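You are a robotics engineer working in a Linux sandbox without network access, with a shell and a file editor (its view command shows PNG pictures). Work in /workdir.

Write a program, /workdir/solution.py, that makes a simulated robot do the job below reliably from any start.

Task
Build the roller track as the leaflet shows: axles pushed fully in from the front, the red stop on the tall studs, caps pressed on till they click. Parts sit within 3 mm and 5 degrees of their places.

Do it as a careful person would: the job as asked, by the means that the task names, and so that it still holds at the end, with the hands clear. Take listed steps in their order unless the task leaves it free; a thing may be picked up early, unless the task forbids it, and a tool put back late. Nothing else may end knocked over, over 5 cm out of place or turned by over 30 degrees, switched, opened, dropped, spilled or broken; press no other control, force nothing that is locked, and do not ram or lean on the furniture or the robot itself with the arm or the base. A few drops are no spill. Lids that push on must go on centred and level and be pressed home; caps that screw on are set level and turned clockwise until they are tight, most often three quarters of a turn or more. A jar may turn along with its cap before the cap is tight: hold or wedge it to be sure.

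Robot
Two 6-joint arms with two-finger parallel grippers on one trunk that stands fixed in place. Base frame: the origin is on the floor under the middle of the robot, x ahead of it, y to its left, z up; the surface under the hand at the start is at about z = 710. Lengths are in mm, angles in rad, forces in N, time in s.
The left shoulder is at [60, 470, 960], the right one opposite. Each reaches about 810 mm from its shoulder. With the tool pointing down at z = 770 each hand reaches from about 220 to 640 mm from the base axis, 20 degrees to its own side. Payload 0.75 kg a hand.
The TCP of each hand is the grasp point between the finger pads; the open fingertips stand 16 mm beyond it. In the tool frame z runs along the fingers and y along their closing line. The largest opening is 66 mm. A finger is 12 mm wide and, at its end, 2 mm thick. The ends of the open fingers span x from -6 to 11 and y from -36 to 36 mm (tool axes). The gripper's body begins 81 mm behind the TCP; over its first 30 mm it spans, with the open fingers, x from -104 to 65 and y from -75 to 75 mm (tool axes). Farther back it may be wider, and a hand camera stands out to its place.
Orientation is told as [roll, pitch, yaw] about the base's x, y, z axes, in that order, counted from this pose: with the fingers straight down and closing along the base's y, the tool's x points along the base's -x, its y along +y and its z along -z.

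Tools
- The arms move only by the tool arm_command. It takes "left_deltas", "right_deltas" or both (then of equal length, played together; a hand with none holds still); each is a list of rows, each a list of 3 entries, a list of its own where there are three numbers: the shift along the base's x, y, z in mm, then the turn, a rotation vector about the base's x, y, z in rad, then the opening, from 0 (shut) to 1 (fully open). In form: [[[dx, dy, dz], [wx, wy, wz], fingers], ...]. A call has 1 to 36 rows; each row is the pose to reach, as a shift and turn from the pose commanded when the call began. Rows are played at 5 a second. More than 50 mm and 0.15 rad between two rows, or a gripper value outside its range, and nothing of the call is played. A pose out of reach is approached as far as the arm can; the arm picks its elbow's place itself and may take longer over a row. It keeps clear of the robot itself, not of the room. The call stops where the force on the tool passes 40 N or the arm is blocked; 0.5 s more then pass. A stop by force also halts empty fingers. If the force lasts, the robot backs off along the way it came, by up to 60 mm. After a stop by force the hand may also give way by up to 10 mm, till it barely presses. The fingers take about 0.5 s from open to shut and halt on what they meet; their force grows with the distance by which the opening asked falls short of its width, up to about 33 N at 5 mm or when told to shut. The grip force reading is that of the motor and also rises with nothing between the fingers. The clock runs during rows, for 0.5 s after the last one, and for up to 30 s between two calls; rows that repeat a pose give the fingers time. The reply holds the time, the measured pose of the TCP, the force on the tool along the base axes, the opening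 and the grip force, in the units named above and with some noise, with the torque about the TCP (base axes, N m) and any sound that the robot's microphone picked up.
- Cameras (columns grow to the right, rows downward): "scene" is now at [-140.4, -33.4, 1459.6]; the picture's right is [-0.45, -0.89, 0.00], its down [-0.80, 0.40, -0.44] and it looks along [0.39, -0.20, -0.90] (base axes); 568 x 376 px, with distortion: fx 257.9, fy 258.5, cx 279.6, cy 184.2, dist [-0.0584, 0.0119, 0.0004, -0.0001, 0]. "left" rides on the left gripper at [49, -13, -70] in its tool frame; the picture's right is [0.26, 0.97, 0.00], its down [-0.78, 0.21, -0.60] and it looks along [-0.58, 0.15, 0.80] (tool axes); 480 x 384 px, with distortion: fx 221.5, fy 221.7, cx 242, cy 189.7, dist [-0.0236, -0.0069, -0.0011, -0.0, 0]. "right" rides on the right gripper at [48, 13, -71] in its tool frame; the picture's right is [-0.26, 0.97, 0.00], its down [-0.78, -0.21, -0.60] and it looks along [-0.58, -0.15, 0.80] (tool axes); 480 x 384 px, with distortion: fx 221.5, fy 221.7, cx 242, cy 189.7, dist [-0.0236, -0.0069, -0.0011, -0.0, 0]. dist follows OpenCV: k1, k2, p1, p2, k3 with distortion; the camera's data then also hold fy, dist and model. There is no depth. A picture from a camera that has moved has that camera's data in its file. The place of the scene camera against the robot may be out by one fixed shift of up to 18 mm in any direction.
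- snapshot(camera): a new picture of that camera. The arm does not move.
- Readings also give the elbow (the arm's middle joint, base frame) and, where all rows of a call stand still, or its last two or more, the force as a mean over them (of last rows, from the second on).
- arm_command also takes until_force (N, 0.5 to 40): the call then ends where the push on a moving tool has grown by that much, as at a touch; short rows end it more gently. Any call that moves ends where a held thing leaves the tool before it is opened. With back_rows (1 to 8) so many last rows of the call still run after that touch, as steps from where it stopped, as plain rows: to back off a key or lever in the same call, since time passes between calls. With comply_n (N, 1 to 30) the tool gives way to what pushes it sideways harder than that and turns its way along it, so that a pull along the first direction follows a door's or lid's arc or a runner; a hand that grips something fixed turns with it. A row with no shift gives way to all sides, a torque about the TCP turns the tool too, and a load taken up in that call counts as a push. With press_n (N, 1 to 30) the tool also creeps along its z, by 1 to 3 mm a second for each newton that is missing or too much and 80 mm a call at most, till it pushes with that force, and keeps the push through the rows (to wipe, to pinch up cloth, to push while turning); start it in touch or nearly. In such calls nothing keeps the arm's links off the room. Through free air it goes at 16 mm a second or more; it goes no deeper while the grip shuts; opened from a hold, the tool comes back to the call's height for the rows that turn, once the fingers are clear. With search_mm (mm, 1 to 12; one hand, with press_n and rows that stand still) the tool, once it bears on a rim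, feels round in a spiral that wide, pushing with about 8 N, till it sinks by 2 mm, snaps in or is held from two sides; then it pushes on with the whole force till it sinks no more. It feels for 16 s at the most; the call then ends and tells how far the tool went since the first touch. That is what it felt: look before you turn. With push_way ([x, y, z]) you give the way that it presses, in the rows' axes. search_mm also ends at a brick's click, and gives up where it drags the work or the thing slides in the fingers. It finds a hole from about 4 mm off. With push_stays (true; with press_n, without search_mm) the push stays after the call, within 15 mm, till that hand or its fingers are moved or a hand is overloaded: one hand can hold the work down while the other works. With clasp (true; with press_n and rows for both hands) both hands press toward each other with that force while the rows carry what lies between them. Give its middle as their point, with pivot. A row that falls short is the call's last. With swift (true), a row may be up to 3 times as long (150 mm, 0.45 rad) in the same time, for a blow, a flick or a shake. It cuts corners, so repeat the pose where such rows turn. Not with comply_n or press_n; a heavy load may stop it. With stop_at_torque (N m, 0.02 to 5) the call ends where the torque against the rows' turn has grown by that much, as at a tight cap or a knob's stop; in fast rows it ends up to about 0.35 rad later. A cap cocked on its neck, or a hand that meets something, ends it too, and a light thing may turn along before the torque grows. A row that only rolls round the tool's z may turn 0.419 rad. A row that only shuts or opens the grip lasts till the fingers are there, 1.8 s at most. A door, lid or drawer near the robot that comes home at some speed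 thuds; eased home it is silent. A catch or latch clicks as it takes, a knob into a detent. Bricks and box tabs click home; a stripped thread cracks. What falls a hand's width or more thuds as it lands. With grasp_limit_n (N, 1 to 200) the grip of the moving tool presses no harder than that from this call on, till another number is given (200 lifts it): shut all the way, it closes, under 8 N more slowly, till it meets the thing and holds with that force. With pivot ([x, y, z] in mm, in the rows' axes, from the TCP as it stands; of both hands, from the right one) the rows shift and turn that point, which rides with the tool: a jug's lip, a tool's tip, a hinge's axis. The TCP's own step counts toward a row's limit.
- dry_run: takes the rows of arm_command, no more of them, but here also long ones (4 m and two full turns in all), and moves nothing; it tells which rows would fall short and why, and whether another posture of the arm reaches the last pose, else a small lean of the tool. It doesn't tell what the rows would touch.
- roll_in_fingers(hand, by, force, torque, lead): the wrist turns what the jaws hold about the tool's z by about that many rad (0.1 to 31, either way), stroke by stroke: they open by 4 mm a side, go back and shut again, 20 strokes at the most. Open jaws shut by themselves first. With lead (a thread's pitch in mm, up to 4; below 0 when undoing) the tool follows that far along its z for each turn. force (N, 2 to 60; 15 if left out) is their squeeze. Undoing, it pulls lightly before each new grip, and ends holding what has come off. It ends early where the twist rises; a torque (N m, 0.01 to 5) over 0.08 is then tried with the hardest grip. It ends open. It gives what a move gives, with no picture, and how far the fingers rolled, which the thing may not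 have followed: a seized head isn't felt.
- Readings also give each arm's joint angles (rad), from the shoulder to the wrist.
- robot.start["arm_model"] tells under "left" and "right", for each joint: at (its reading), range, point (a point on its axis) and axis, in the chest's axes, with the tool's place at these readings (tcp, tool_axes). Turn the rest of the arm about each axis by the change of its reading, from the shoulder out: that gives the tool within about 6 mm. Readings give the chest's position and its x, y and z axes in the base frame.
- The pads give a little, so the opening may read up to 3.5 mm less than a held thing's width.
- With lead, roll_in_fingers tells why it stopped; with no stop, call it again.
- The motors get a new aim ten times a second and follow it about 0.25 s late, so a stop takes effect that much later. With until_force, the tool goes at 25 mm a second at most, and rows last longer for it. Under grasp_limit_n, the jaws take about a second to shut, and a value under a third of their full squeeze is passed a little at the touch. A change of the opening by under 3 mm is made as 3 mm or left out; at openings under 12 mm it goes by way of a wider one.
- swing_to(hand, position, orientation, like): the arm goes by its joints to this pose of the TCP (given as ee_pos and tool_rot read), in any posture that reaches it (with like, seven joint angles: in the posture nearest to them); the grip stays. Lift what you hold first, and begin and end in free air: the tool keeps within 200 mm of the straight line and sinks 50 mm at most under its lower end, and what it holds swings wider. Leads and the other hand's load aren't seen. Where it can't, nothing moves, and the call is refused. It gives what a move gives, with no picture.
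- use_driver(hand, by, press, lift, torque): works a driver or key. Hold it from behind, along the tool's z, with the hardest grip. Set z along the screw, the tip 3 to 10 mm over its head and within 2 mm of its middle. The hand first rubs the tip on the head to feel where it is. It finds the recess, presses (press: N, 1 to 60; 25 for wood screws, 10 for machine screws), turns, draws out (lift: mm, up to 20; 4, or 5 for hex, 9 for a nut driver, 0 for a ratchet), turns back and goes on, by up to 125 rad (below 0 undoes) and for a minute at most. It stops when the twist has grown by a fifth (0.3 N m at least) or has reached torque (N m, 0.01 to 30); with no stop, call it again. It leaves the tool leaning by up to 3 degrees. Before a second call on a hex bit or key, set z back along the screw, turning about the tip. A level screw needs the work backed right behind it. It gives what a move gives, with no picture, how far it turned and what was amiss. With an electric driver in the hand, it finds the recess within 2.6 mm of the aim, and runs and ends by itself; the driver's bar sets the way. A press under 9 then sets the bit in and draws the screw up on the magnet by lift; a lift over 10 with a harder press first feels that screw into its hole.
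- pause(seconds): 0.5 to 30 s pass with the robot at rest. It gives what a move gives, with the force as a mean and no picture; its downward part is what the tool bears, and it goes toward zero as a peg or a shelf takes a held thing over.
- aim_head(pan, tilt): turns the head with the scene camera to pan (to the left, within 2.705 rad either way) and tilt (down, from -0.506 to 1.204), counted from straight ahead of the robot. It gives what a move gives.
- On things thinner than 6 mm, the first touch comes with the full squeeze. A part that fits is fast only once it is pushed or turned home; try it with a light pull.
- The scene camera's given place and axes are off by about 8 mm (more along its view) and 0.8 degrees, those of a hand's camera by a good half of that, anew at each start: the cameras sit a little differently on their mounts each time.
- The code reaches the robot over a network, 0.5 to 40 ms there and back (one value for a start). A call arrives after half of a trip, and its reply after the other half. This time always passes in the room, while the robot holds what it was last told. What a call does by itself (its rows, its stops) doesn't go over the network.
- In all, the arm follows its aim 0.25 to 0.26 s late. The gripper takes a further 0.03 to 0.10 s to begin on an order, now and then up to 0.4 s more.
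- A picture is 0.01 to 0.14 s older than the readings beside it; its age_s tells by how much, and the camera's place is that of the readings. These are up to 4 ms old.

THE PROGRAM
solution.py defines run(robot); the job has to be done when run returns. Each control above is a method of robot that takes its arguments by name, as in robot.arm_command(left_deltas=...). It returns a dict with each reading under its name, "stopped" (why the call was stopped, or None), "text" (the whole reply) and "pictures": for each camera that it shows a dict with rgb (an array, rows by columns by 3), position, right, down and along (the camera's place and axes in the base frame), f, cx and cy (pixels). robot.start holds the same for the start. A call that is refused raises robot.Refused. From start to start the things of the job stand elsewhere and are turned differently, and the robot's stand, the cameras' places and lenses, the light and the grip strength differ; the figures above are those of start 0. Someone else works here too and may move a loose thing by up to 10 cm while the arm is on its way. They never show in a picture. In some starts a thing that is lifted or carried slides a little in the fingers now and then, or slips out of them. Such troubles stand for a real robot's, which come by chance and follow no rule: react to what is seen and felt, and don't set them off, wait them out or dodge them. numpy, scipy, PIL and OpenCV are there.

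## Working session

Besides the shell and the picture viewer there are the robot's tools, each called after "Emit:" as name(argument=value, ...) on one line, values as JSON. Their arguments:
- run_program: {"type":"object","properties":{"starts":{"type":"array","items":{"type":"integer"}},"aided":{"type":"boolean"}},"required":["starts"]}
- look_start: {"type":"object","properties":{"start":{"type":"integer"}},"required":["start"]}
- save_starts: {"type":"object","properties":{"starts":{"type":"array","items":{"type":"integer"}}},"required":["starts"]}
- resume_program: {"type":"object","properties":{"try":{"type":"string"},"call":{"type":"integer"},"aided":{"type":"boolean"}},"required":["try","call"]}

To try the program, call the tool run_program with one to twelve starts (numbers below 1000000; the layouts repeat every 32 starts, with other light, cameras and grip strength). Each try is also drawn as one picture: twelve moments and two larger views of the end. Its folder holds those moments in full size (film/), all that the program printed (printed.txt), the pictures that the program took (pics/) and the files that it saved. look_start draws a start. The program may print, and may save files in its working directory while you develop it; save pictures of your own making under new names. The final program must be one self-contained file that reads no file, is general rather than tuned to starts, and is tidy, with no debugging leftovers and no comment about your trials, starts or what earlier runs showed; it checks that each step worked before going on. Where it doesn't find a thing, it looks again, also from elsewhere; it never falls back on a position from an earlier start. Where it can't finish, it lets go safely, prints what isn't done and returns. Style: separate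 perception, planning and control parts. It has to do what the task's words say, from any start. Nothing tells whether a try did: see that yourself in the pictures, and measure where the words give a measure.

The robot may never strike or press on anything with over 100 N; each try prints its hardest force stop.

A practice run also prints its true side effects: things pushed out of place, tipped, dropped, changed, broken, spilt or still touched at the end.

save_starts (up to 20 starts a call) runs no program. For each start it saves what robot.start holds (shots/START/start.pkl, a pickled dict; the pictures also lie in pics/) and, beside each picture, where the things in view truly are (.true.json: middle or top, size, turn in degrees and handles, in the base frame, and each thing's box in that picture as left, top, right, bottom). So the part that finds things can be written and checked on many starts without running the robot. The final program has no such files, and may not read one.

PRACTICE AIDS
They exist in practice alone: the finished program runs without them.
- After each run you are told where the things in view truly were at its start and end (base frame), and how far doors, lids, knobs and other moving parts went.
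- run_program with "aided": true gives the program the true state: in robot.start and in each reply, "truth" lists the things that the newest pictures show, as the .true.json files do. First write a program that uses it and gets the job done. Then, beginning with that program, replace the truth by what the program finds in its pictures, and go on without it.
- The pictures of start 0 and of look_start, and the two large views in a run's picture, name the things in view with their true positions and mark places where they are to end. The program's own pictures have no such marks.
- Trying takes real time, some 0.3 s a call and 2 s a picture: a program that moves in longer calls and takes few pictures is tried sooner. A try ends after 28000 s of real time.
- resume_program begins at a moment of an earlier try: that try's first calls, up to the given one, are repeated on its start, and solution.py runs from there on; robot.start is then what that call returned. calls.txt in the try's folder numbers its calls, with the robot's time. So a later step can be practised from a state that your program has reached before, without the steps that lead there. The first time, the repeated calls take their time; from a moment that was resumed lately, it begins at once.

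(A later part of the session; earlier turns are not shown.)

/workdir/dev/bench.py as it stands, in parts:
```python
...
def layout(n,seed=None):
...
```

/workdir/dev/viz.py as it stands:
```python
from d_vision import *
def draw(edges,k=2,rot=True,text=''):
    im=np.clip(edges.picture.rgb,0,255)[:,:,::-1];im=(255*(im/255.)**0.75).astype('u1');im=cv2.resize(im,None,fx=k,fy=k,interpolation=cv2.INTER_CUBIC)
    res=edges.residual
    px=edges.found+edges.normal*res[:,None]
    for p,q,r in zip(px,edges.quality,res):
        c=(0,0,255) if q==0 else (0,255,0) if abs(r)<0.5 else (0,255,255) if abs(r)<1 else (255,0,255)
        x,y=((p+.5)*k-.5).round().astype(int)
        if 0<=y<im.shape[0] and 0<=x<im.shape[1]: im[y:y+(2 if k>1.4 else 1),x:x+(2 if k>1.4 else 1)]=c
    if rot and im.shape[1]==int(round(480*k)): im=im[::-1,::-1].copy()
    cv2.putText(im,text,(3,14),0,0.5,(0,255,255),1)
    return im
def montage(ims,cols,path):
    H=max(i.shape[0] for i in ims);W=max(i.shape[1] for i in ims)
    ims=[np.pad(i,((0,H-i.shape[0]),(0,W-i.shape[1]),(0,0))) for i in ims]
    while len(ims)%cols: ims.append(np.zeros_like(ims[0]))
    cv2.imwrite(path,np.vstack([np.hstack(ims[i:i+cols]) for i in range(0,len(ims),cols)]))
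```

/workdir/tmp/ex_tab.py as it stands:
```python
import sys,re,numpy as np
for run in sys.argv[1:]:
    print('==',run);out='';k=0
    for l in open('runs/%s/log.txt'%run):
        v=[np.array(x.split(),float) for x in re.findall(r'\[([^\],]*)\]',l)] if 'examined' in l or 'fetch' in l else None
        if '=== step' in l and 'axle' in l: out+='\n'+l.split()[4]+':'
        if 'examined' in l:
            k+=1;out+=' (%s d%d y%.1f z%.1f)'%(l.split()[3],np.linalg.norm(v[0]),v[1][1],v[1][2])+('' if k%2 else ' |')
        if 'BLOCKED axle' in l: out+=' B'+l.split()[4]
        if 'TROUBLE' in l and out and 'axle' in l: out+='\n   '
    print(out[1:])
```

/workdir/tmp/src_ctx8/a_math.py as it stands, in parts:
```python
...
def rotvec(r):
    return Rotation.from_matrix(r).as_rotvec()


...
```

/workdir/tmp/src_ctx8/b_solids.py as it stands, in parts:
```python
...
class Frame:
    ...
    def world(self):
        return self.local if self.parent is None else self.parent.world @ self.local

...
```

```bash
cd /workdir && cat src/d_vision.py | sed -n 1,360p
```

```text
from c_model import *

BOARD_RGB = np.array([160.0, 150.0, 125.0])
# Each colour as mean and spread of (log red/green, log blue/green, log brightness), with the board as BOARD_RGB.
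COLOURS = {
    "board": ((0.07, -0.17, 4.35), (0.055, 0.065, 0.55)),
    "plate": ((-0.09, 0.09, 4.15), (0.05, 0.06, 0.4)),
    "black": ((-0.02, 0.0, 3.2), (0.1, 0.12, 0.45)),
    "finger": ((0.08, -0.1, 3.3), (0.18, 0.2, 0.35)),
    "hole": ((0.0, 0.1, 2.9), (0.6, 0.6, 0.5)),
    "steel": ((0.0, 0.02, 4.65), (0.13, 0.15, 0.5)),
    "blue": ((-0.33, 0.36, 4.2), (0.16, 0.15, 0.5)),
    "orange": ((0.57, -1.0, 4.6), (0.11, 0.3, 0.4)),
    "red": ((1.15, -0.15, 4.15), (0.22, 0.13, 0.4)),
    "yellow": ((0.15, -1.35, 4.5), (0.06, 0.25, 0.45)),
    "wood": ((0.3, -0.35, 4.1), (0.13, 0.15, 0.5)),
}
NAMES = list(COLOURS) + ["other"]
OTHER, STEEL = NAMES.index("other"), NAMES.index("steel")
MEANS, SPREADS = (np.array([c[k] for c in COLOURS.values()] + [(9, 9, 9)], np.float32) for k in (0, 1))


def likeness(rgb, colour, tolerance=1.0, shade=False):
    """From 0 to 1, how well pixels suit a colour, given by its index. In the shade a colour is darker and duller."""
    logs, light = np.log(np.maximum(rgb, 0) + 8), np.log(rgb.mean(-1, keepdims=True) + 8)
    means, spreads = MEANS[colour], SPREADS[colour]
    vivid, grain, dark = (np.clip((light - 2.1) / 1.5, 0, 1), 2.9 * np.exp(-light), 2.2) if shade else (1, 0, 1)
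    hue = (logs[..., ::2] - logs[..., 1:2] - vivid * means[..., :2]) ** 2 / (spreads[..., :2] ** 2 + grain ** 2)
    light = (light[..., 0] - means[..., 2]) / spreads[..., 2]
    return 1 / (1 + ((hue.sum(-1) + np.maximum(light, -light / dark) ** 2) / (3 * tolerance) ** 2) ** 3)


def camera_pose(data):
    axes = np.array([data["right"], data["down"], data["along"]]).T
    return pose(data["position"], Rotation.from_matrix(axes).as_matrix())


class Picture:
    """One picture with its lens, taken from a frame with x to the right, y down and z along the view."""

    def __init__(self, data, frame, gain=(1, 1, 1)):
        self.frame, self.gain = frame, np.array(gain, np.float32)
        self.focal = np.array([data["f"], data.get("fy", data["f"])])
        self.centre = np.array([data["cx"], data["cy"]])
        self.dist = np.array(data.get("dist", np.zeros(5)), float)
        self.raw = np.asarray(data["rgb"], np.float32)
        self.rgb = self.raw * self.gain
        self.size = np.array(self.raw.shape[1::-1])

    @property
    def eye(self):
        return self.frame.world[:3, 3]

    def _bent(self, xy):
        k1, k2, p1, p2, k3 = self.dist
        x, y = xy[:, 0], xy[:, 1]
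        r2 = np.minimum(x * x + y * y, 3.0)
        radial = 1 + r2 * (k1 + r2 * (k2 + r2 * k3))
        return np.c_[x * radial + 2 * p1 * x * y + p2 * (r2 + 2 * x * x),
                     y * radial + 2 * p2 * x * y + p1 * (r2 + 2 * y * y)]

    def project(self, points):
        """Pixels of points; those behind the camera land far outside."""
        local = apply(inv(self.frame.world), points)
        pixels = self._bent(local[:, :2] / np.maximum(local[:, 2:], 1e-3)) * self.focal + self.centre
        return np.where(local[:, 2:] > 5, np.clip(pixels, -1e4, 1e4), -1e4)

    def rays(self, pixels):
        """Unit rays through pixels."""
        bent = (np.asarray(pixels, float) - self.centre) / self.focal
        xy = bent.copy()
        for _ in range(5):
            xy += bent - self._bent(xy)
        rays = np.c_[xy, np.ones(len(xy))] @ self.frame.world[:3, :3].T
        return rays / np.linalg.norm(rays, axis=1, keepdims=True)

    def inside(self, pixels, margin=3):
        return ((pixels >= margin) & (pixels <= self.size - 1 - margin)).all(-1)

    def sample(self, pixels):
        maps = (np.atleast_2d(pixels[..., k]).astype(np.float32) for k in (0, 1))
        values = cv2.remap(self.rgb, *maps, cv2.INTER_LINEAR, None, cv2.BORDER_REPLICATE)
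        return values if pixels.ndim > 2 else values[0]

    def cast(self, pixels, bodies):
        """For each pixel: distance, body index and colour index of what the model shows there."""
        rays, eye = self.rays(pixels), self.eye
        depth, owner, colour = np.full(len(rays), np.inf), np.full(len(rays), -1), np.full(len(rays), OTHER)
        for k, body in enumerate(bodies):
            to_body = inv(body.world)
            local_eye, local_rays = apply(to_body, eye), rays @ to_body[:3, :3].T
            for solid in body.solids:
                at, distance = solid.hit(local_eye, local_rays)
                if len(at):
                    at, distance = at[distance < depth[at]], distance[distance < depth[at]]
                    depth[at], owner[at], colour[at] = distance, k, NAMES.index(solid.colour)
        return depth, owner, colour

    def grid(self, step):
        return np.mgrid[step // 2:self.size[1]:step, step // 2:self.size[0]:step].reshape(2, -1).T[:, ::-1] * 1.0

    def balance(self, bodies):
        """Scales the colours so that the lit board looks like BOARD_RGB."""
        pixels = self.grid(8)
        seen = self.sample(pixels)[self.cast(pixels, bodies)[2] == NAMES.index("board")]
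        ratio = np.log((seen[:, 0] + 8) / (seen[:, 2] + 8))
        seen = seen[(np.abs(ratio - 0.25) < 0.3) & (seen.min(1) > 35)]
        if len(seen) > 30:
            brightness = seen.mean(1)
            change = BOARD_RGB / (np.median(seen / brightness[:, None], axis=0) * np.percentile(brightness, 75))
            self.gain = (self.gain * change).astype(np.float32)
            self.rgb = self.raw * self.gain


class Marks:
    """Points that should show a colour or, with a weight below zero, should not."""

    def __init__(self, *groups):
        """Each group is (points, name of the colour, weight of the whole group)."""
        self.points = np.vstack([points for points, _, _ in groups])
        self.colours = np.concatenate([[NAMES.index(name)] * len(points) for points, name, _ in groups])
        self.weights = np.concatenate([[weight / len(points)] * len(points) for points, _, weight in groups])

    def score(self, maps, clouds):
        return sum(colour_map.votes(clouds, self.colours) @ self.weights for colour_map in maps)

    def best_pose(self, maps, poses, cov):
        """Of the poses, the one that suits the maps best, bettered by a step within cov; and its score."""
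        scores = [self.score(maps, self.points @ t[:, :3, :3].transpose(0, 2, 1) + t[:, None, :3, 3])
                  for t in np.array_split(poses, len(poses) * len(self.points) // 200000 + 1)]
        t = poses[np.concatenate(scores).argmax()]
        step, best = best_step(lambda steps: self.score(maps, moved(apply(t, self.points), steps, t[:3, 3])), cov)
        return nudged(t, step), best


class ColourMap:
    """Tells how well a picture suits coloured points, leaving out what the given bodies hide or explain."""

    STEP = 4

    def __init__(self, picture, bodies, colours, blur=0.7, tolerance=1.0):
        self.picture = picture
        shape = (picture.size[::-1] + self.STEP // 2 - 1) // self.STEP
        depth, _, shown = (v.reshape(shape) for v in picture.cast(picture.grid(self.STEP), bodies))
        self.depth = cv2.erode(np.minimum(depth, 1e4), np.ones((2, 2)))
        shown = cv2.resize(shown.astype(np.uint8), tuple(picture.size), interpolation=cv2.INTER_NEAREST)
        self.maps = np.zeros(picture.rgb.shape[:2] + (len(NAMES),), np.float32)
        smooth = cv2.GaussianBlur(picture.rgb, (0, 0), 0.6)
        board, plate = (likeness(smooth, NAMES.index(name)) for name in ("board", "plate"))
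        for colour in np.unique(colours):
            rival = {"board": 0, "blue": plate / 2}.get(NAMES[colour], board)
            suits = likeness(smooth, colour, tolerance) * (1 - rival)
            explained = cv2.dilate((shown == colour).astype(np.uint8), np.ones((3, 3))) > 0
            self.maps[..., colour] = cv2.GaussianBlur(np.where(explained, 0, 2 * suits - 1), (0, 0), blur)

    def votes(self, points, colours):
        """For points (..., 3): from -1 (another colour) over 0 (not seen) to 1 (their colour)."""
        flat = points.reshape(-1, 3)
        pixels = self.picture.project(flat)
        column, row = np.clip(pixels.round(), 0, self.picture.size - 1).astype(int).T
        depth = self.depth[np.minimum(row // self.STEP, len(self.depth) - 1),
                           np.minimum(column // self.STEP, self.depth.shape[1] - 1)]
        seen = self.picture.inside(pixels, 0) & (np.linalg.norm(flat - self.picture.eye, axis=1) < depth + 12)
        colours = np.broadcast_to(colours, points.shape[:-1]).ravel()
        return (self.maps[row, column, colours] * seen).reshape(points.shape[:-1])


def moved(points, steps, origin):
    """The points after each of many steps, which turn about the origin."""
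    turned_points = Rotation.from_rotvec(steps[:, 3:]).as_matrix() @ (points - origin).T
    return turned_points.transpose(0, 2, 1) + origin + steps[:, None, :3]


def best_step(score, cov, count=400, rounds=5):
    """The step with the highest score, sought at random in a cloud that starts as cov and shrinks."""
    random, mean = np.random.default_rng(0), np.zeros(len(cov))
    for k in range(rounds):
        steps = np.vstack([mean, random.multivariate_normal(mean, cov, count, method="eigh")])
        scores = score(steps)
        elite = steps[np.argsort(-scores)[:count // 16]]
        mean, cov = elite[:count // 50].mean(0), np.cov(elite.T) + 0.1 * cov
    return elite[0], scores.max()


def slopes(points, ways, bodies, owners, reference, estimates):
    """How far each point, fixed in its body, moves along its way against the reference per step of the estimates."""
    lineages, columns = [body.lineage for body in bodies], []
    for frame, derivative in (estimate.freedom() for estimate in estimates):
        sign = np.array([frame in line for line in lineages], float)[owners] - (frame in reference.lineage)
        at, column = np.flatnonzero(sign), np.zeros((len(points), derivative.shape[1]))
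        if len(at):
            axes = frame.parent.world[:3, :3] if frame.parent else np.eye(3)
            lever = np.cross(points[at] - frame.world[:3, 3], ways[at])
            column[at] = np.c_[ways[at] @ axes, lever @ axes] * sign[at, None] @ derivative
        columns.append(column)
    return np.hstack(columns)


class Edges:
    """Points on the outlines that the model shows in one picture, to be matched to the colour edges near them."""

    def __init__(self, picture, bodies, traced):
        self.picture, self.bodies = picture, bodies
        rows = self._outlines(traced)
        pixels = picture.project(rows[:, 3:6])
        cells = (pixels // 3) @ [1, 1000] + 1e6 * (rows[:, 12] * 16 + rows[:, 13])
        keep = np.unique(cells, return_index=True)[1]
        keep = keep[picture.inside(pixels[keep], 4)]
        rows, pixels = rows[keep], pixels[keep]
        along = picture.project(rows[:, 3:6] + 0.2 * rows[:, 6:9]) - pixels
        normal = along[:, ::-1] * [1, -1] / np.maximum(np.linalg.norm(along, axis=1, keepdims=True), 1e-9)
        out = picture.project(rows[:, 3:6] + 0.2 * rows[:, 9:12]) - pixels
        normal *= np.where((normal * out).sum(1, keepdims=True) < 0, -1, 1)
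        probes = np.vstack([pixels + step * normal for step in (-0.3, -1.8, 0.3, 1.8)])
        depth, owner, colour = (v.reshape(4, -1) for v in picture.cast(probes, bodies))
        distance, crease = np.linalg.norm(rows[:, 3:6] - picture.eye, axis=1), rows[:, 14] > 0
        good = (owner[0] == rows[:, 12]) & (colour[0] == rows[:, 13]) & (colour[1] == colour[0])
        good &= (colour[2] == colour[3]) & (depth[0] > distance - 8) & (depth[2] > distance - 8)
        shaded = np.isin(colour[0], [NAMES.index("blue"), NAMES.index("red")])
        good &= np.where(crease, (colour[2] == colour[0]) & shaded, colour[2] != colour[0])
        good &= (colour[0] != STEEL) | (colour[2] == NAMES.index("board"))
        self.local, self.owner, self.crease = rows[good, :3], owner[0, good], crease[good]
        self.pixels, self.normal, self.found = pixels[good], normal[good], pixels[good]
        self.inner, self.outer = colour[0, good], colour[2, good]
        self.upward = rows[good, 11] / np.linalg.norm(rows[good, 9:12], axis=1)
        self.scale = picture.focal[0] / (picture.frame.world[:3, 2] @ (rows[good, 3:6] - picture.eye).T)
        self.quality, self.residual = np.ones(good.sum()), np.zeros(good.sum())

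    def _outlines(self, traced):
        """One row for each point: place in its body, place, tangent, outward way, body, colour, is a crease."""
        rows = [np.zeros((0, 15))]
        for body in traced:
            t = body.world
            local_eye = apply(inv(t), self.picture.eye)
            for solid in (solid for solid in body.solids if solid.traced):
                seen, crease = solid.outline(local_eye)
                points = solid.points[seen]
                tags = np.tile([self.bodies.index(body), NAMES.index(solid.colour)], (len(seen), 1))
                rows.append(np.c_[points, apply(t, points), solid.tangents[seen] @ t[:3, :3].T,
                                  solid.outward[seen] @ t[:3, :3].T, tags, crease])
        return np.vstack(rows)

    def _profile(self, at, steps):
        """The colours so many pixels outside these outline points."""
        line = self.pixels[at, None] + steps[..., None] * self.normal[at, None]
        side = (self.normal[at, ::-1] * [0.8, -0.8])[:, None]
        return sum(self.picture.sample(line + k * side) for k in (-1, 0, 1)) / 3

    def _steps_in_colour(self, at, window):
        """At each half pixel across the outlines: how steep the colour is, and how like the expected edge."""
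        profile = self._profile(at, np.arange(-2 * window - 5, 2 * window + 6) / 2)
        inner, outer = profile[:, 1:-9], profile[:, 9:-1]
        own, other = self.inner[at, None], self.outer[at, None]
        beyond = likeness(outer, np.where(other == OTHER, own, other), shade=True)
        suits = likeness(inner, own, shade=True) * np.where(other == OTHER, 1 - beyond, beyond)
        slope = (profile[:, 6:-2] + profile[:, 5:-3] - profile[:, 3:-5] - profile[:, 2:-6]) / 3
        grey = slope.mean(-1, keepdims=True)
        slope = np.sqrt(grey[..., 0] ** 2 + 7 * ((slope - grey) ** 2).mean(-1))
        return slope, suits * np.clip((slope[:, 1:-1] - 2.5) / 8, 0, 1)

    def _bands_of_steel(self, at, window):
        """The same for a shaft, whose gleams hide its edges: it is a band that is bluer than the board beside it.

        Its underside mirrors the board, so the band lies a little above its middle.
        """
        steps, radius = np.arange(-2 * window - 1, 2 * window + 2) / 2, SHAFT_RADIUS * self.scale[at, None]
        across = [share * radius for share in (-0.6, -0.2, 0.2, 0.6)] + [radius + 1.2, -radius - 1.2]
        middle = radius * (0.25 * self.upward[at, None] - 1)
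        logs = np.log([self._profile(at, middle + offset + steps) + 8 for offset in across])
        band, flanks = np.split(logs[..., 2] - logs[..., 0], [4])
        contrast = (band.mean(0) - flanks.max(0))[:, 1:-1]
        return np.maximum(band.mean(0) - flanks.mean(0), 0), np.clip((contrast - 0.03) / 0.1, 0, 1)

    def match(self, window):
        """Seeks, up to so many pixels across each outline, the edge with the right colours on its two sides."""
        steps, self.found = np.arange(-2 * window, 2 * window + 1) / 2, self.pixels.copy()
        for at, signal in ((self.inner != STEEL, self._steps_in_colour), (self.inner == STEEL, self._bands_of_steel)):
            if at.any():
                height, strength = signal(at, window)
                before, here, after = height[:, :-2], height[:, 1:-1], height[:, 2:]
                strength = strength * ((here >= before) & (here > after))
                inside = self.picture.inside(self.pixels[at, None] + steps[:, None] * self.normal[at, None], 2)
                score = strength * here ** 0.3 * np.exp(-0.5 * (steps / window) ** 2) * inside
                best = np.arange(len(score)), score.argmax(1)
                peak = (after - before)[best] / np.maximum((2 * here - before - after)[best], 1e-6)
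                self.found[at] += (steps[best[1]] + np.clip(peak, -1, 1) / 4)[:, None] * self.normal[at]
                self.quality[at] = np.where(strength[best] > 0.2, strength[best], 0)
        return self

    def weights(self):
        """What each point is worth; the points of one colour of one body share a part of their errors."""
        group = self.owner * 16 + self.inner
        count = np.bincount(group, self.quality)[group]
        vague = np.isin(self.inner, [NAMES.index(name) for name in ("board", "plate", "steel")])
        return self.quality / (0.12 + 0.003 * count) / np.where(vague, 5, 1)

    def linearised(self, estimates):
        """Updates the residuals, in pixels, and gives their derivatives by the steps of each estimate."""
        points = np.zeros((len(self.owner), 3))
        for k in np.unique(self.owner):
            points[self.owner == k] = apply(self.bodies[k].world, self.local[self.owner == k])
        self.residual = ((self.picture.project(points) - self.found) * self.normal).sum(1)
        camera = self.picture.frame.world
        local = apply(inv(camera), points)
        slope = self.normal * self.picture.focal / local[:, 2:]
        slope = np.c_[slope, -(slope * local[:, :2]).sum(1) / local[:, 2]] @ camera[:3, :3].T
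        return slopes(points, slope, self.bodies, self.owner, self.picture.frame, estimates)


class Fit:
    """Moves the estimates until the outlines of the traced bodies lie on the edges of the pictures."""

    def __init__(self, pictures, bodies, traced, estimates, windows, first_steps=None):
        self.estimates = estimates
        ends = np.cumsum([len(estimate.cov) for estimate in estimates])
        self.slices = [slice(end - len(estimate.cov), end) for estimate, end in zip(estimates, ends)]
        self.prior = block_diag(*(np.linalg.inv(estimate.cov) for estimate in estimates))
        self.total = np.zeros(ends[-1])
        self._move(np.concatenate([(first_steps or {}).get(e, np.zeros(len(e.cov))) for e in estimates]))
        for window in windows:
            self.edges = [Edges(picture, bodies, traced) for picture in pictures]
            self.edges = [edges.match(window) for edges in self.edges if len(edges.owner)]
            for scale in (window / 2, window / 3, window / 4):
                self._step(scale)

    def _move(self, step):
        self.total += step
        for estimate, at in zip(self.estimates, self.slices):
            estimate.nudge(step[at])

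    def _step(self, scale):
        self.information, pull = self.prior.copy(), -self.prior @ self.total
        for edges in self.edges:
            jacobian = edges.linearised(self.estimates)
            weight = edges.weights() / (1 + (edges.residual / scale) ** 2) / max(1, scale)
            self.information += jacobian.T @ (jacobian * weight[:, None])
            pull -= jacobian.T @ (weight * edges.residual)
        self._move(np.linalg.solve(self.information, pull))

    def accept(self, rejected=()):
        """Keeps the new estimates, but for the rejected ones."""
        cov = np.linalg.inv(self.information)
        for estimate, at in zip(self.estimates, self.slices):
            if estimate in rejected:
                estimate.nudge(-self.total[at])
            else:
                estimate.cov = (cov[at, at] + cov[at, at].T) / 2

    def undo(self):
        for estimate, at in zip(self.estimates, self.slices):
            estimate.nudge(-self.total[at])

    def support(self, bodies, picture=None):
        """How many outline points of these bodies were expected, and the share of them that was found."""
        expected = found = 0
        for edges in (edges for edges in self.edges if picture in (None, edges.picture)):
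            mine = np.array([body in bodies for body in edges.bodies])[edges.owner] & ~edges.crease
            expected += mine.sum()
            found += (mine & (edges.quality > 0) & (np.abs(edges.residual) < 1.2)).sum()
        return int(expected), found / max(expected, 1)
```

```bash
cd /workdir && PYTHONPATH=$PYTHONPATH:tmp python3 tmp/ex_tab.py 030_start35 030_start73 030_start96 030_start141 2>&1 | cut -c1-200 | head -60; cat src/f_hand.py; sed -n 1,108p src/b_solids.py | grep -n "def \|class " ; grep -n "def \|class " src/a_math.py src/e_chain.py
```

```text
== 030_start35
10: (34/0.68 d189 y-1.6 z10.1) (43/0.49 d301 y-1.3 z10.4) | B104 B104
    (35/0.57 d189 y-2.8 z5.8) (27/0.81 d483 y-2.6 z6.0) | B104 B104
    (36/0.64 d186 y-2.8 z0.8) (30/0.60 d302 y-2.3 z1.0) | B104
11: (41/0.17 d150 y-3.8 z23.3) (65/0.78 d298 y-4.1 z21.3) | B104 B104
    (53/0.79 d147 y-2.8 z7.0) (68/0.94 d252 y-2.5 z8.5) | B104 B104
    (66/0.74 d189 y-2.6 z1.8) (64/0.89 d241 y-2.3 z3.4) | B104
12: (45/0.73 d148 y-2.4 z9.8) (65/0.88 d299 y-2.0 z10.2) |
13: (43/0.63 d148 y-3.3 z10.2) (69/0.90 d300 y-2.8 z10.6) | B104 B104
    (41/0.73 d148 y-3.6 z7.6) (74/0.92 d299 y-3.0 z8.1) | B104 B104
    (64/0.78 d189 y-3.7 z5.8) (69/0.97 d300 y-3.4 z6.8) | B104 B104
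    (75/0.72 d148 y-3.3 z2.0) (87/0.84 d240 y-2.9 z3.5) | B104 B104
    (42/0.79 d149 y-3.6 z1.4) B104
14: (43/0.77 d149 y-2.8 z8.4) | (67/1.00 d300 y-2.5 z9.0)
15: (72/0.51 d149 y-1.2 z8.2) | (85/0.87 d240 y-1.0 z9.3) B104 B104
    (80/0.33 d151 y-3.2 z6.2) | (74/0.78 d241 y-2.9 z7.2) B104 B8 B8 B8
== 030_start73
10: (56/0.88 d295 y-0.9 z9.0) (56/0.77 d300 y-0.5 z9.4) |
11: (68/0.69 d189 y-1.9 z8.3) (79/0.95 d300 y-1.9 z9.3) |
12: (67/0.75 d188 y-2.7 z9.1) (72/0.93 d300 y-2.7 z10.0) |
13: (26/0.42 d148 y-1.6 z5.4) (70/0.86 d242 y-1.5 z6.7) | B104
14: (35/0.69 d150 y-2.5 z7.3) (73/0.84 d237 y-2.5 z8.5) |
15: (26/0.42 d150 y-2.5 z7.6) (64/0.62 d240 y-2.2 z8.8) |
== 030_start96
10: (36/0.67 d187 y-5.1 z8.7) (33/0.76 d379 y-4.3 z8.8) | B104 B104
    (61/0.87 d240 y-5.5 z8.2) (11/0.09 d378 y-4.9 z8.1) | B104 B104
    (70/0.81 d184 y-2.3 z-0.2) (66/0.95 d298 y-1.0 z0.7) |
11: (35/0.60 d148 y-1.7 z9.1) (52/0.98 d383 y-0.9 z9.9) |
12: (40/0.70 d148 y-2.6 z11.3) (63/0.86 d300 y-1.6 z12.0) |
13: (40/0.62 d149 y-2.9 z9.9) (56/0.82 d301 y-1.9 z10.7) | B8 B8
14: (40/0.65 d149 y-2.9 z8.3) (64/0.84 d300 y-1.7 z8.9) |
15: (48/0.73 d151 y-2.0 z14.3) (65/0.86 d299 y-1.7 z15.0) | B104 B104
    (73/0.85 d192 y-3.1 z17.1) (72/0.96 d299 y-2.6 z18.0) | B8 B8
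== 030_start141
10: (47/0.34 d300 y-1.6 z8.1) (57/0.49 d299 y-1.1 z8.6) |
11: (69/0.78 d191 y-3.0 z17.6) (73/0.82 d299 y-3.1 z18.6) |
12: (70/0.73 d188 y-2.7 z12.8) (65/0.92 d299 y-2.2 z13.9) |
13: (42/0.67 d190 y-2.3 z12.6) (74/0.91 d300 y-2.2 z13.6) |
14: (56/0.80 d187 y-1.6 z9.0) (65/0.89 d299 y-1.5 z10.0) |
   
    (45/0.18 d199 y-1.2 z13.1) (60/0.80 d297 y-1.3 z11.4) | B104 B104
    (90/0.14 d239 y-4.2 z22.7) (51/0.24 d380 y-4.0 z24.2) | B104 B104
    (37/0.05 d190 y-3.7 z28.6) (67/0.42 d298 y-3.8 z28.0) | B89 B89 B89 B89
    (70/0.04 d148 y-4.9 z20.1) (75/0.19 d238 y-4.9 z19.9) | B89 B89 B8 B8 B8 B8
   
   
   
from e_chain import *


class Hand(Frame):
    """Where a hand truly is in the kit's frame: what its joints read, put right by errors that pictures pin down.

    The errors are the pose of the arm's stand, the joints' zeros, their sag under load, the seat of the gripper,
    and a rest that wanders as the arm moves.
    """

    STAND, ZEROS, SAG, SEAT, WANDER = slice(0, 6), slice(6, 12), slice(12, 18), slice(18, 21), slice(21, 27)
    WANDERING = spread(0.6, 0.2)

    def __init__(self, side, start):
        joints = np.diag(np.r_[12, 8, 15, 35, 35, 40, 0.1, 0.5, 1.5, 4, 4, 0.1] ** 2 * 1e-6)
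        cov = block_diag(spread((20, 20, 12), (0.3, 0.3, 1.2)), joints, np.diag([0.5, 0.5, 4]), self.WANDERING)
        super().__init__(np.eye(4), cov, solids=hand_solids() + [camera_solid()])
        self.prior = cov.copy()
        self.side, self.chain = side, Chain(start["arm_model"][side], np.array(start["chest position"]))
        self.base, self.errors, self.q, self.gain = np.eye(4), np.zeros(len(cov)), None, np.ones(3)
        self.fingers = [Frame(np.eye(4), None, self, finger_solids(sign)) for sign in (-1, 1)]
        self.read(start)
        self.lens = start["pictures"][side]
        self.camera = Frame(inv(self.local) @ camera_pose(self.lens), spread(5, 0.4), self)

    @property
    def bodies(self):
        return [self] + self.fingers

    @property
    def stand(self):
        """The base frame as this arm has it, in the kit's frame."""
        return nudged(np.eye(4), self.errors[self.STAND]) @ self.base

    def read(self, reply):
        q = np.array(reply[self.side + "_joint angles"])[JOINTS]
        if self.q is not None:
            kept = np.ones(len(self.cov))
            kept[self.WANDER] = share = np.exp(-np.abs(q - self.q).sum() / 0.6)
            self.errors, self.cov = self.errors * kept, self.cov * np.outer(kept, kept)
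            self.cov[self.WANDER, self.WANDER] += (1 - share ** 2) * self.WANDERING
        self.set(q, reply[self.side + "_grip_width"])

    def set(self, q, opening):
        self.q, self.opening, self.local = q, opening, self.place(q)
        for finger, sign in zip(self.fingers, (-1, 1)):
            finger.local = pose(sign * opening / 2 * Y)

    def true_angles(self, q):
        return q + self.errors[self.ZEROS] + self.errors[self.SAG] * self.chain.loads(q)

    def place(self, q):
        """The tool's pose where the joints read q."""
        tool = self.stand @ self.chain.pose(self.true_angles(q)) @ pose(self.errors[self.SEAT])
        return nudged(tool, self.errors[self.WANDER])

    def posture(self, tool):
        """What the joints read with the tool at this pose; None out of reach."""
        tool = inv(self.stand) @ nudged(tool, -self.errors[self.WANDER]) @ pose(-self.errors[self.SEAT])
        q = self.chain.solve(tool)
        return None if q is None else 2 * q - self.true_angles(q)

    def freedom(self):
        stand = np.eye(6)
        stand[:3, 3:] = np.cross(self.local[:3, 3], np.eye(3))
        joints = np.kron(np.eye(2), self.stand[:3, :3]) @ self.chain.jacobian(self.true_angles(self.q))
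        seat = np.vstack([self.local[:3, :3], np.zeros((3, 3))])
        return self, np.hstack([stand, joints, joints * self.chain.loads(self.q), seat, np.eye(6)])

    def nudge(self, step):
        self.errors = self.errors + step
        self.local = self.place(self.q)
4:class Solid:
7:    def __init__(self, corners, colour, traced=True):
30:    def outline(self, eye):
37:    def hit(self, eye, rays):
49:    def clearance(self, points):
54:    def skin(self, spacing):
65:    def shell(self, outward, spacing=None):
71:def box(xs, ys, zs, colour, traced=False):
75:def turned(axis, profile, centre, colour, traced=True):
84:def hole(normal, radius, centre):
89:class Frame:
92:    def __init__(self, local, cov=None, parent=None, solids=()):
96:    def world(self):
100:    def lineage(self):
103:    def freedom(self):
107:    def nudge(self, step):
src/a_math.py:15:def norm(v):
src/a_math.py:19:def unit(v):
src/a_math.py:23:def rot(w):
src/a_math.py:28:def rotvec(r):
src/a_math.py:32:def pose(p=(0, 0, 0), r=None):
src/a_math.py:40:def inv(t):
src/a_math.py:44:def apply(t, points):
src/a_math.py:48:def nudged(t, step):
src/a_math.py:53:def shifted(t, shift):
src/a_math.py:57:def gap(goal, t):
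src/a_math.py:62:def spread(mm, deg):
src/e_chain.py:6:def turns(axis, angles):
src/e_chain.py:17:class Chain:
src/e_chain.py:22:    def __init__(self, model, chest):
src/e_chain.py:33:    def links(self, q):
src/e_chain.py:45:    def pose(self, q):
src/e_chain.py:49:    def jacobian(self, q):
src/e_chain.py:53:    def loads(self, q):
src/e_chain.py:60:    def _angles(self, tool):
src/e_chain.py:72:    def solve(self, tool):
```

```bash
cd /workdir && cat dev/bench.py | head -70; cat dev/offline.py | head -80
```

```text
"""Scene from the truth of a layout, for planning tests."""
from offline import *
class Still:
    def __init__(s,n): s.start=pickle.load(open('/workdir/shots/%d/start.pkl'%n,'rb'))
def layout(n,seed=None):
    d=json.load(open('/workdir/shots/%d/pics/000_scene.true.json'%n))['things']
    a=np.array([t['centre'] for t in d if 'axle' in t['name']]);c=np.r_[a[:,0].min()+114,a[:,1].max()+214.5,722]
    job=Job(Still(n));s=job.scene
    for arm in job.arms:
        h=arm.hand;h.base=inv(pose(c))
        if seed is not None: h.errors=np.random.default_rng(seed+len(h.side)).multivariate_normal(h.errors,np.where(np.arange(27)[:,None]<6,0.05,0.7)*h.prior)
        h.set(job.rest_posture(arm),66)
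    for t in d:
        for k in (RAIL,STOP):
            if k.name in t['name']: s.parts.append(Part(k,pose((np.array(t['centre'])-c)*(1,1,0),rot(Z*(t['yaw']%180-90)*DEG))@k.rest,spread(1,1)))
    s.parts+=[Part(ROLLER,t,spread(1,1)) for t in RUNNERS]+[Part(AXLE,t,spread(1,1)) for t in SADDLES]
    s.parts+=[Part(CAP,pose((x,y,8.5)),spread(1,1)) for x,y in ((80,176),(80,224),(80,272),(80,320))]
    return job,c
def describe(tr):
    if not tr.hand: return '--'
    z=tr.grip[:3,2];tool=tr.picked@tr.grip
    return '%s%.0f'%(tr.hand.side[0],tr.cost)
def build(job,upto):
    s=job.scene
    todo=[(RAIL,pose((x,0,33))) for x in (48,-48)]+[(ROLLER,pose((0,y,41.7))) for y in SLOTS]+[(AXLE,pose((-3.6,y,42))) for y in SLOTS]+[(STOP,pose((0,-STUD_Y,65),rot(Z*np.pi/2)))]
    for k,t in todo[:upto]: p=s.loose(k)[-1];p.local=t;p.built=True
def nearest(space,q,skin):
    pts=np.vstack([apply(space.hand.place(q),skin),forearm_skin(space.hand,q)]);best=(99,)
    for solid,to,m in space.obstacles.entries:
        c=solid.clearance(apply(to,pts))-m;k=c.argmin()
        if c[k]<best[0]: best=(round(c[k],1),solid.colour,apply(inv(space.hand.place(q)),pts[k]).round(),pts[k].round())
    return best
import os;os.environ['OFFLINE']='1';os.environ['OPENBLAS_NUM_THREADS']='1'
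import sys,pickle,json,glob,time
sys.path[:0]=['/workdir/src','/workdir/dev']
import numpy as np,cv2
from l_job import *
import viz
np.set_printoptions(precision=1,suppress=True,linewidth=220)
KIND={k.name:k for k in KINDS}
def files(run):
    return [f for f in sorted(glob.glob('/workdir/runs/%s/pics/*.png'%run),key=lambda f:(int(os.path.basename(f).split('_')[0]),f)) if not os.path.basename(f).startswith('000')]
def data(f):
    d=json.load(open(f[:-4]+'.json'));d['rgb']=cv2.imread(f)[:,:,::-1];return d
class Fake:
    def __init__(s,run):
        s.run=run;s.start=pickle.load(open('/workdir/runs/%s/start.pkl'%run,'rb'));s.files=files(run);s.at=0
        for f in sorted(glob.glob('/workdir/runs/*_%s/start.pkl'%run.split('_')[1])):
            if 'left' not in s.start['pictures'] and 'left' in (d:=pickle.load(open(f,'rb')))['pictures']: s.start=d
    def snapshot(s,camera):
        f=s.files[s.at];s.at+=1;assert camera in f,(camera,f);return {'pictures':{camera:data(f)}}
def looks(run):
    f=open('/workdir/runs/%s/looks.pkl'%run,'rb');out=[]
    while True:
        try: out.append(pickle.load(f))
        except Exception: return out
_c={}
def state(run,L):
    if run not in _c: _c.clear();r=Fake(run);_c[run]=r,Scene(r)
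    r,s=_c[run];r.at=L['shot']
    for h,(e,c,q,o,b,cam,g) in zip(s.hands,L['hands']):
        h.errors,h.cov,h.base,h.gain=e.copy(),c.copy(),b,g;h.camera.local=cam;h.set(q,o)
    s.parts=[]
    for name,local,cov,par,seat in L['parts']:
        p=Part(KIND[name],local,cov);p.built=seat is not None and seat is not False;p.parent=par and s.hands[SIDES.index(par)];s.parts.append(p)
    return s,[s.hands[SIDES.index(x)] for x in L['sides']]
def replay(run,L):
    s,hands=state(run,L);s.look(hands,L['windows'],L['sliding']);return s
def at(run,n): return next(L for L in looks(run) if L['n']>=n)
def shots(scene,k=1.5,text=''): return [viz.draw(e,k,text=text) for e in scene.fit.edges]
def checkpoint(run,n=10**6):
    import c_model
    r=Fake(run)
    class Un(pickle.Unpickler):
        def persistent_load(s,i): return r if i=='robot' else None if i=='none' else getattr(c_model,i[5:])
    f=[f for f in sorted(glob.glob('/workdir/runs/%s/ck/*.pkl'%run)) if int(f[-8:-4])<=n][-1]
    job,_=Un(open(f,'rb')).load();s=job.scene;s.pictures=[]
    for p in s.parts: p.solids=p.kind.solids;p.firm=getattr(p,'firm',False)
    s.kit.solids,s.room.solids=kit_solids(),room_solids()
    for h in s.hands:
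        h.solids=hand_solids()+[camera_solid()]
        for f,k in zip(h.fingers,(-1,1)): f.solids=finger_solids(k)
    return job
```

```bash
cd /workdir && cat > tmp/lay.py <<'E'
import sys;sys.path[:0]=['/workdir/dev']
from bench import *
for n in range(32):
    try: job,c=layout(n)
    except Exception as e: print(n,'-');continue
    print(n,c[:2].round(),' '.join('%s(%d,%d,%d)'%(p.kind.name,*p.world[:2,3],rotvec(p.world[:3,:3])[2]/DEG) for p in job.scene.parts if p.kind in (RAIL,STOP)))
E
python3 tmp/lay.py | head -12; grep -h "forward" runs/030_start*/log.txt | grep -v "===" | cut -c1-120 | head -30
```

```text
0 [ 468. -256.] rail(-160,0,0) rail(-112,0,0) stop(103,0,0)
1 [ 418. -104.] rail(-159,0,0) rail(-111,0,0) stop(104,0,0)
2 [ 418. -256.] rail(-160,0,0) rail(-112,0,0) stop(103,0,0)
3 [ 518. -206.] rail(-160,0,0) rail(-112,0,0) stop(103,0,0)
4 [ 468. -256.] rail(-160,0,0) rail(-112,0,0) stop(96,-12,9)
5 [ 468. -106.] rail(-160,0,0) rail(-112,0,0) stop(94,-14,2)
6 [ 468. -106.] rail(-184,-26,0) rail(-112,0,0) stop(103,0,0)
7 [ 468. -204.] rail(-159,0,0) rail(-111,0,0) stop(104,0,0)
8 [ 468. -256.] rail(-160,0,0) rail(-112,0,0) stop(103,0,0)
9 [ 518. -156.] rail(-160,0,0) rail(-112,0,0) stop(103,0,0)
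10 [468. -56.] rail(-160,0,0) rail(-112,0,0) stop(103,0,0)
11 [ 468. -104.] rail(-159,0,0) rail(-111,0,0) stop(104,0,0)
  21   43.6 == checkpoint bring_forward; resume call 21 cpu 15
  20   39.9 forward [ 80.8 176.2   8.6] 10.9 right [-84.    0.    8.5]
  48   78.3 == checkpoint bring_forward; resume call 48 cpu 21
  24   48.3 forward [ 80.  176.5   8.3] 16.6 right [-84.  -60.    8.5]
  55   82.4 == checkpoint bring_forward; resume call 55 cpu 23
  21   39.5 == checkpoint bring_forward; resume call 21 cpu 15
  21   44.2 == checkpoint bring_forward; resume call 21 cpu 15
  21   41.0 == checkpoint bring_forward; resume call 21 cpu 15
  23   44.9 == checkpoint bring_forward; resume call 23 cpu 16
  24   47.5 forward [ 79.9 176.6   8.4] 13.3 right [-84.  -60.    8.5]
  52   97.9 == checkpoint bring_forward; resume call 52 cpu 34
```

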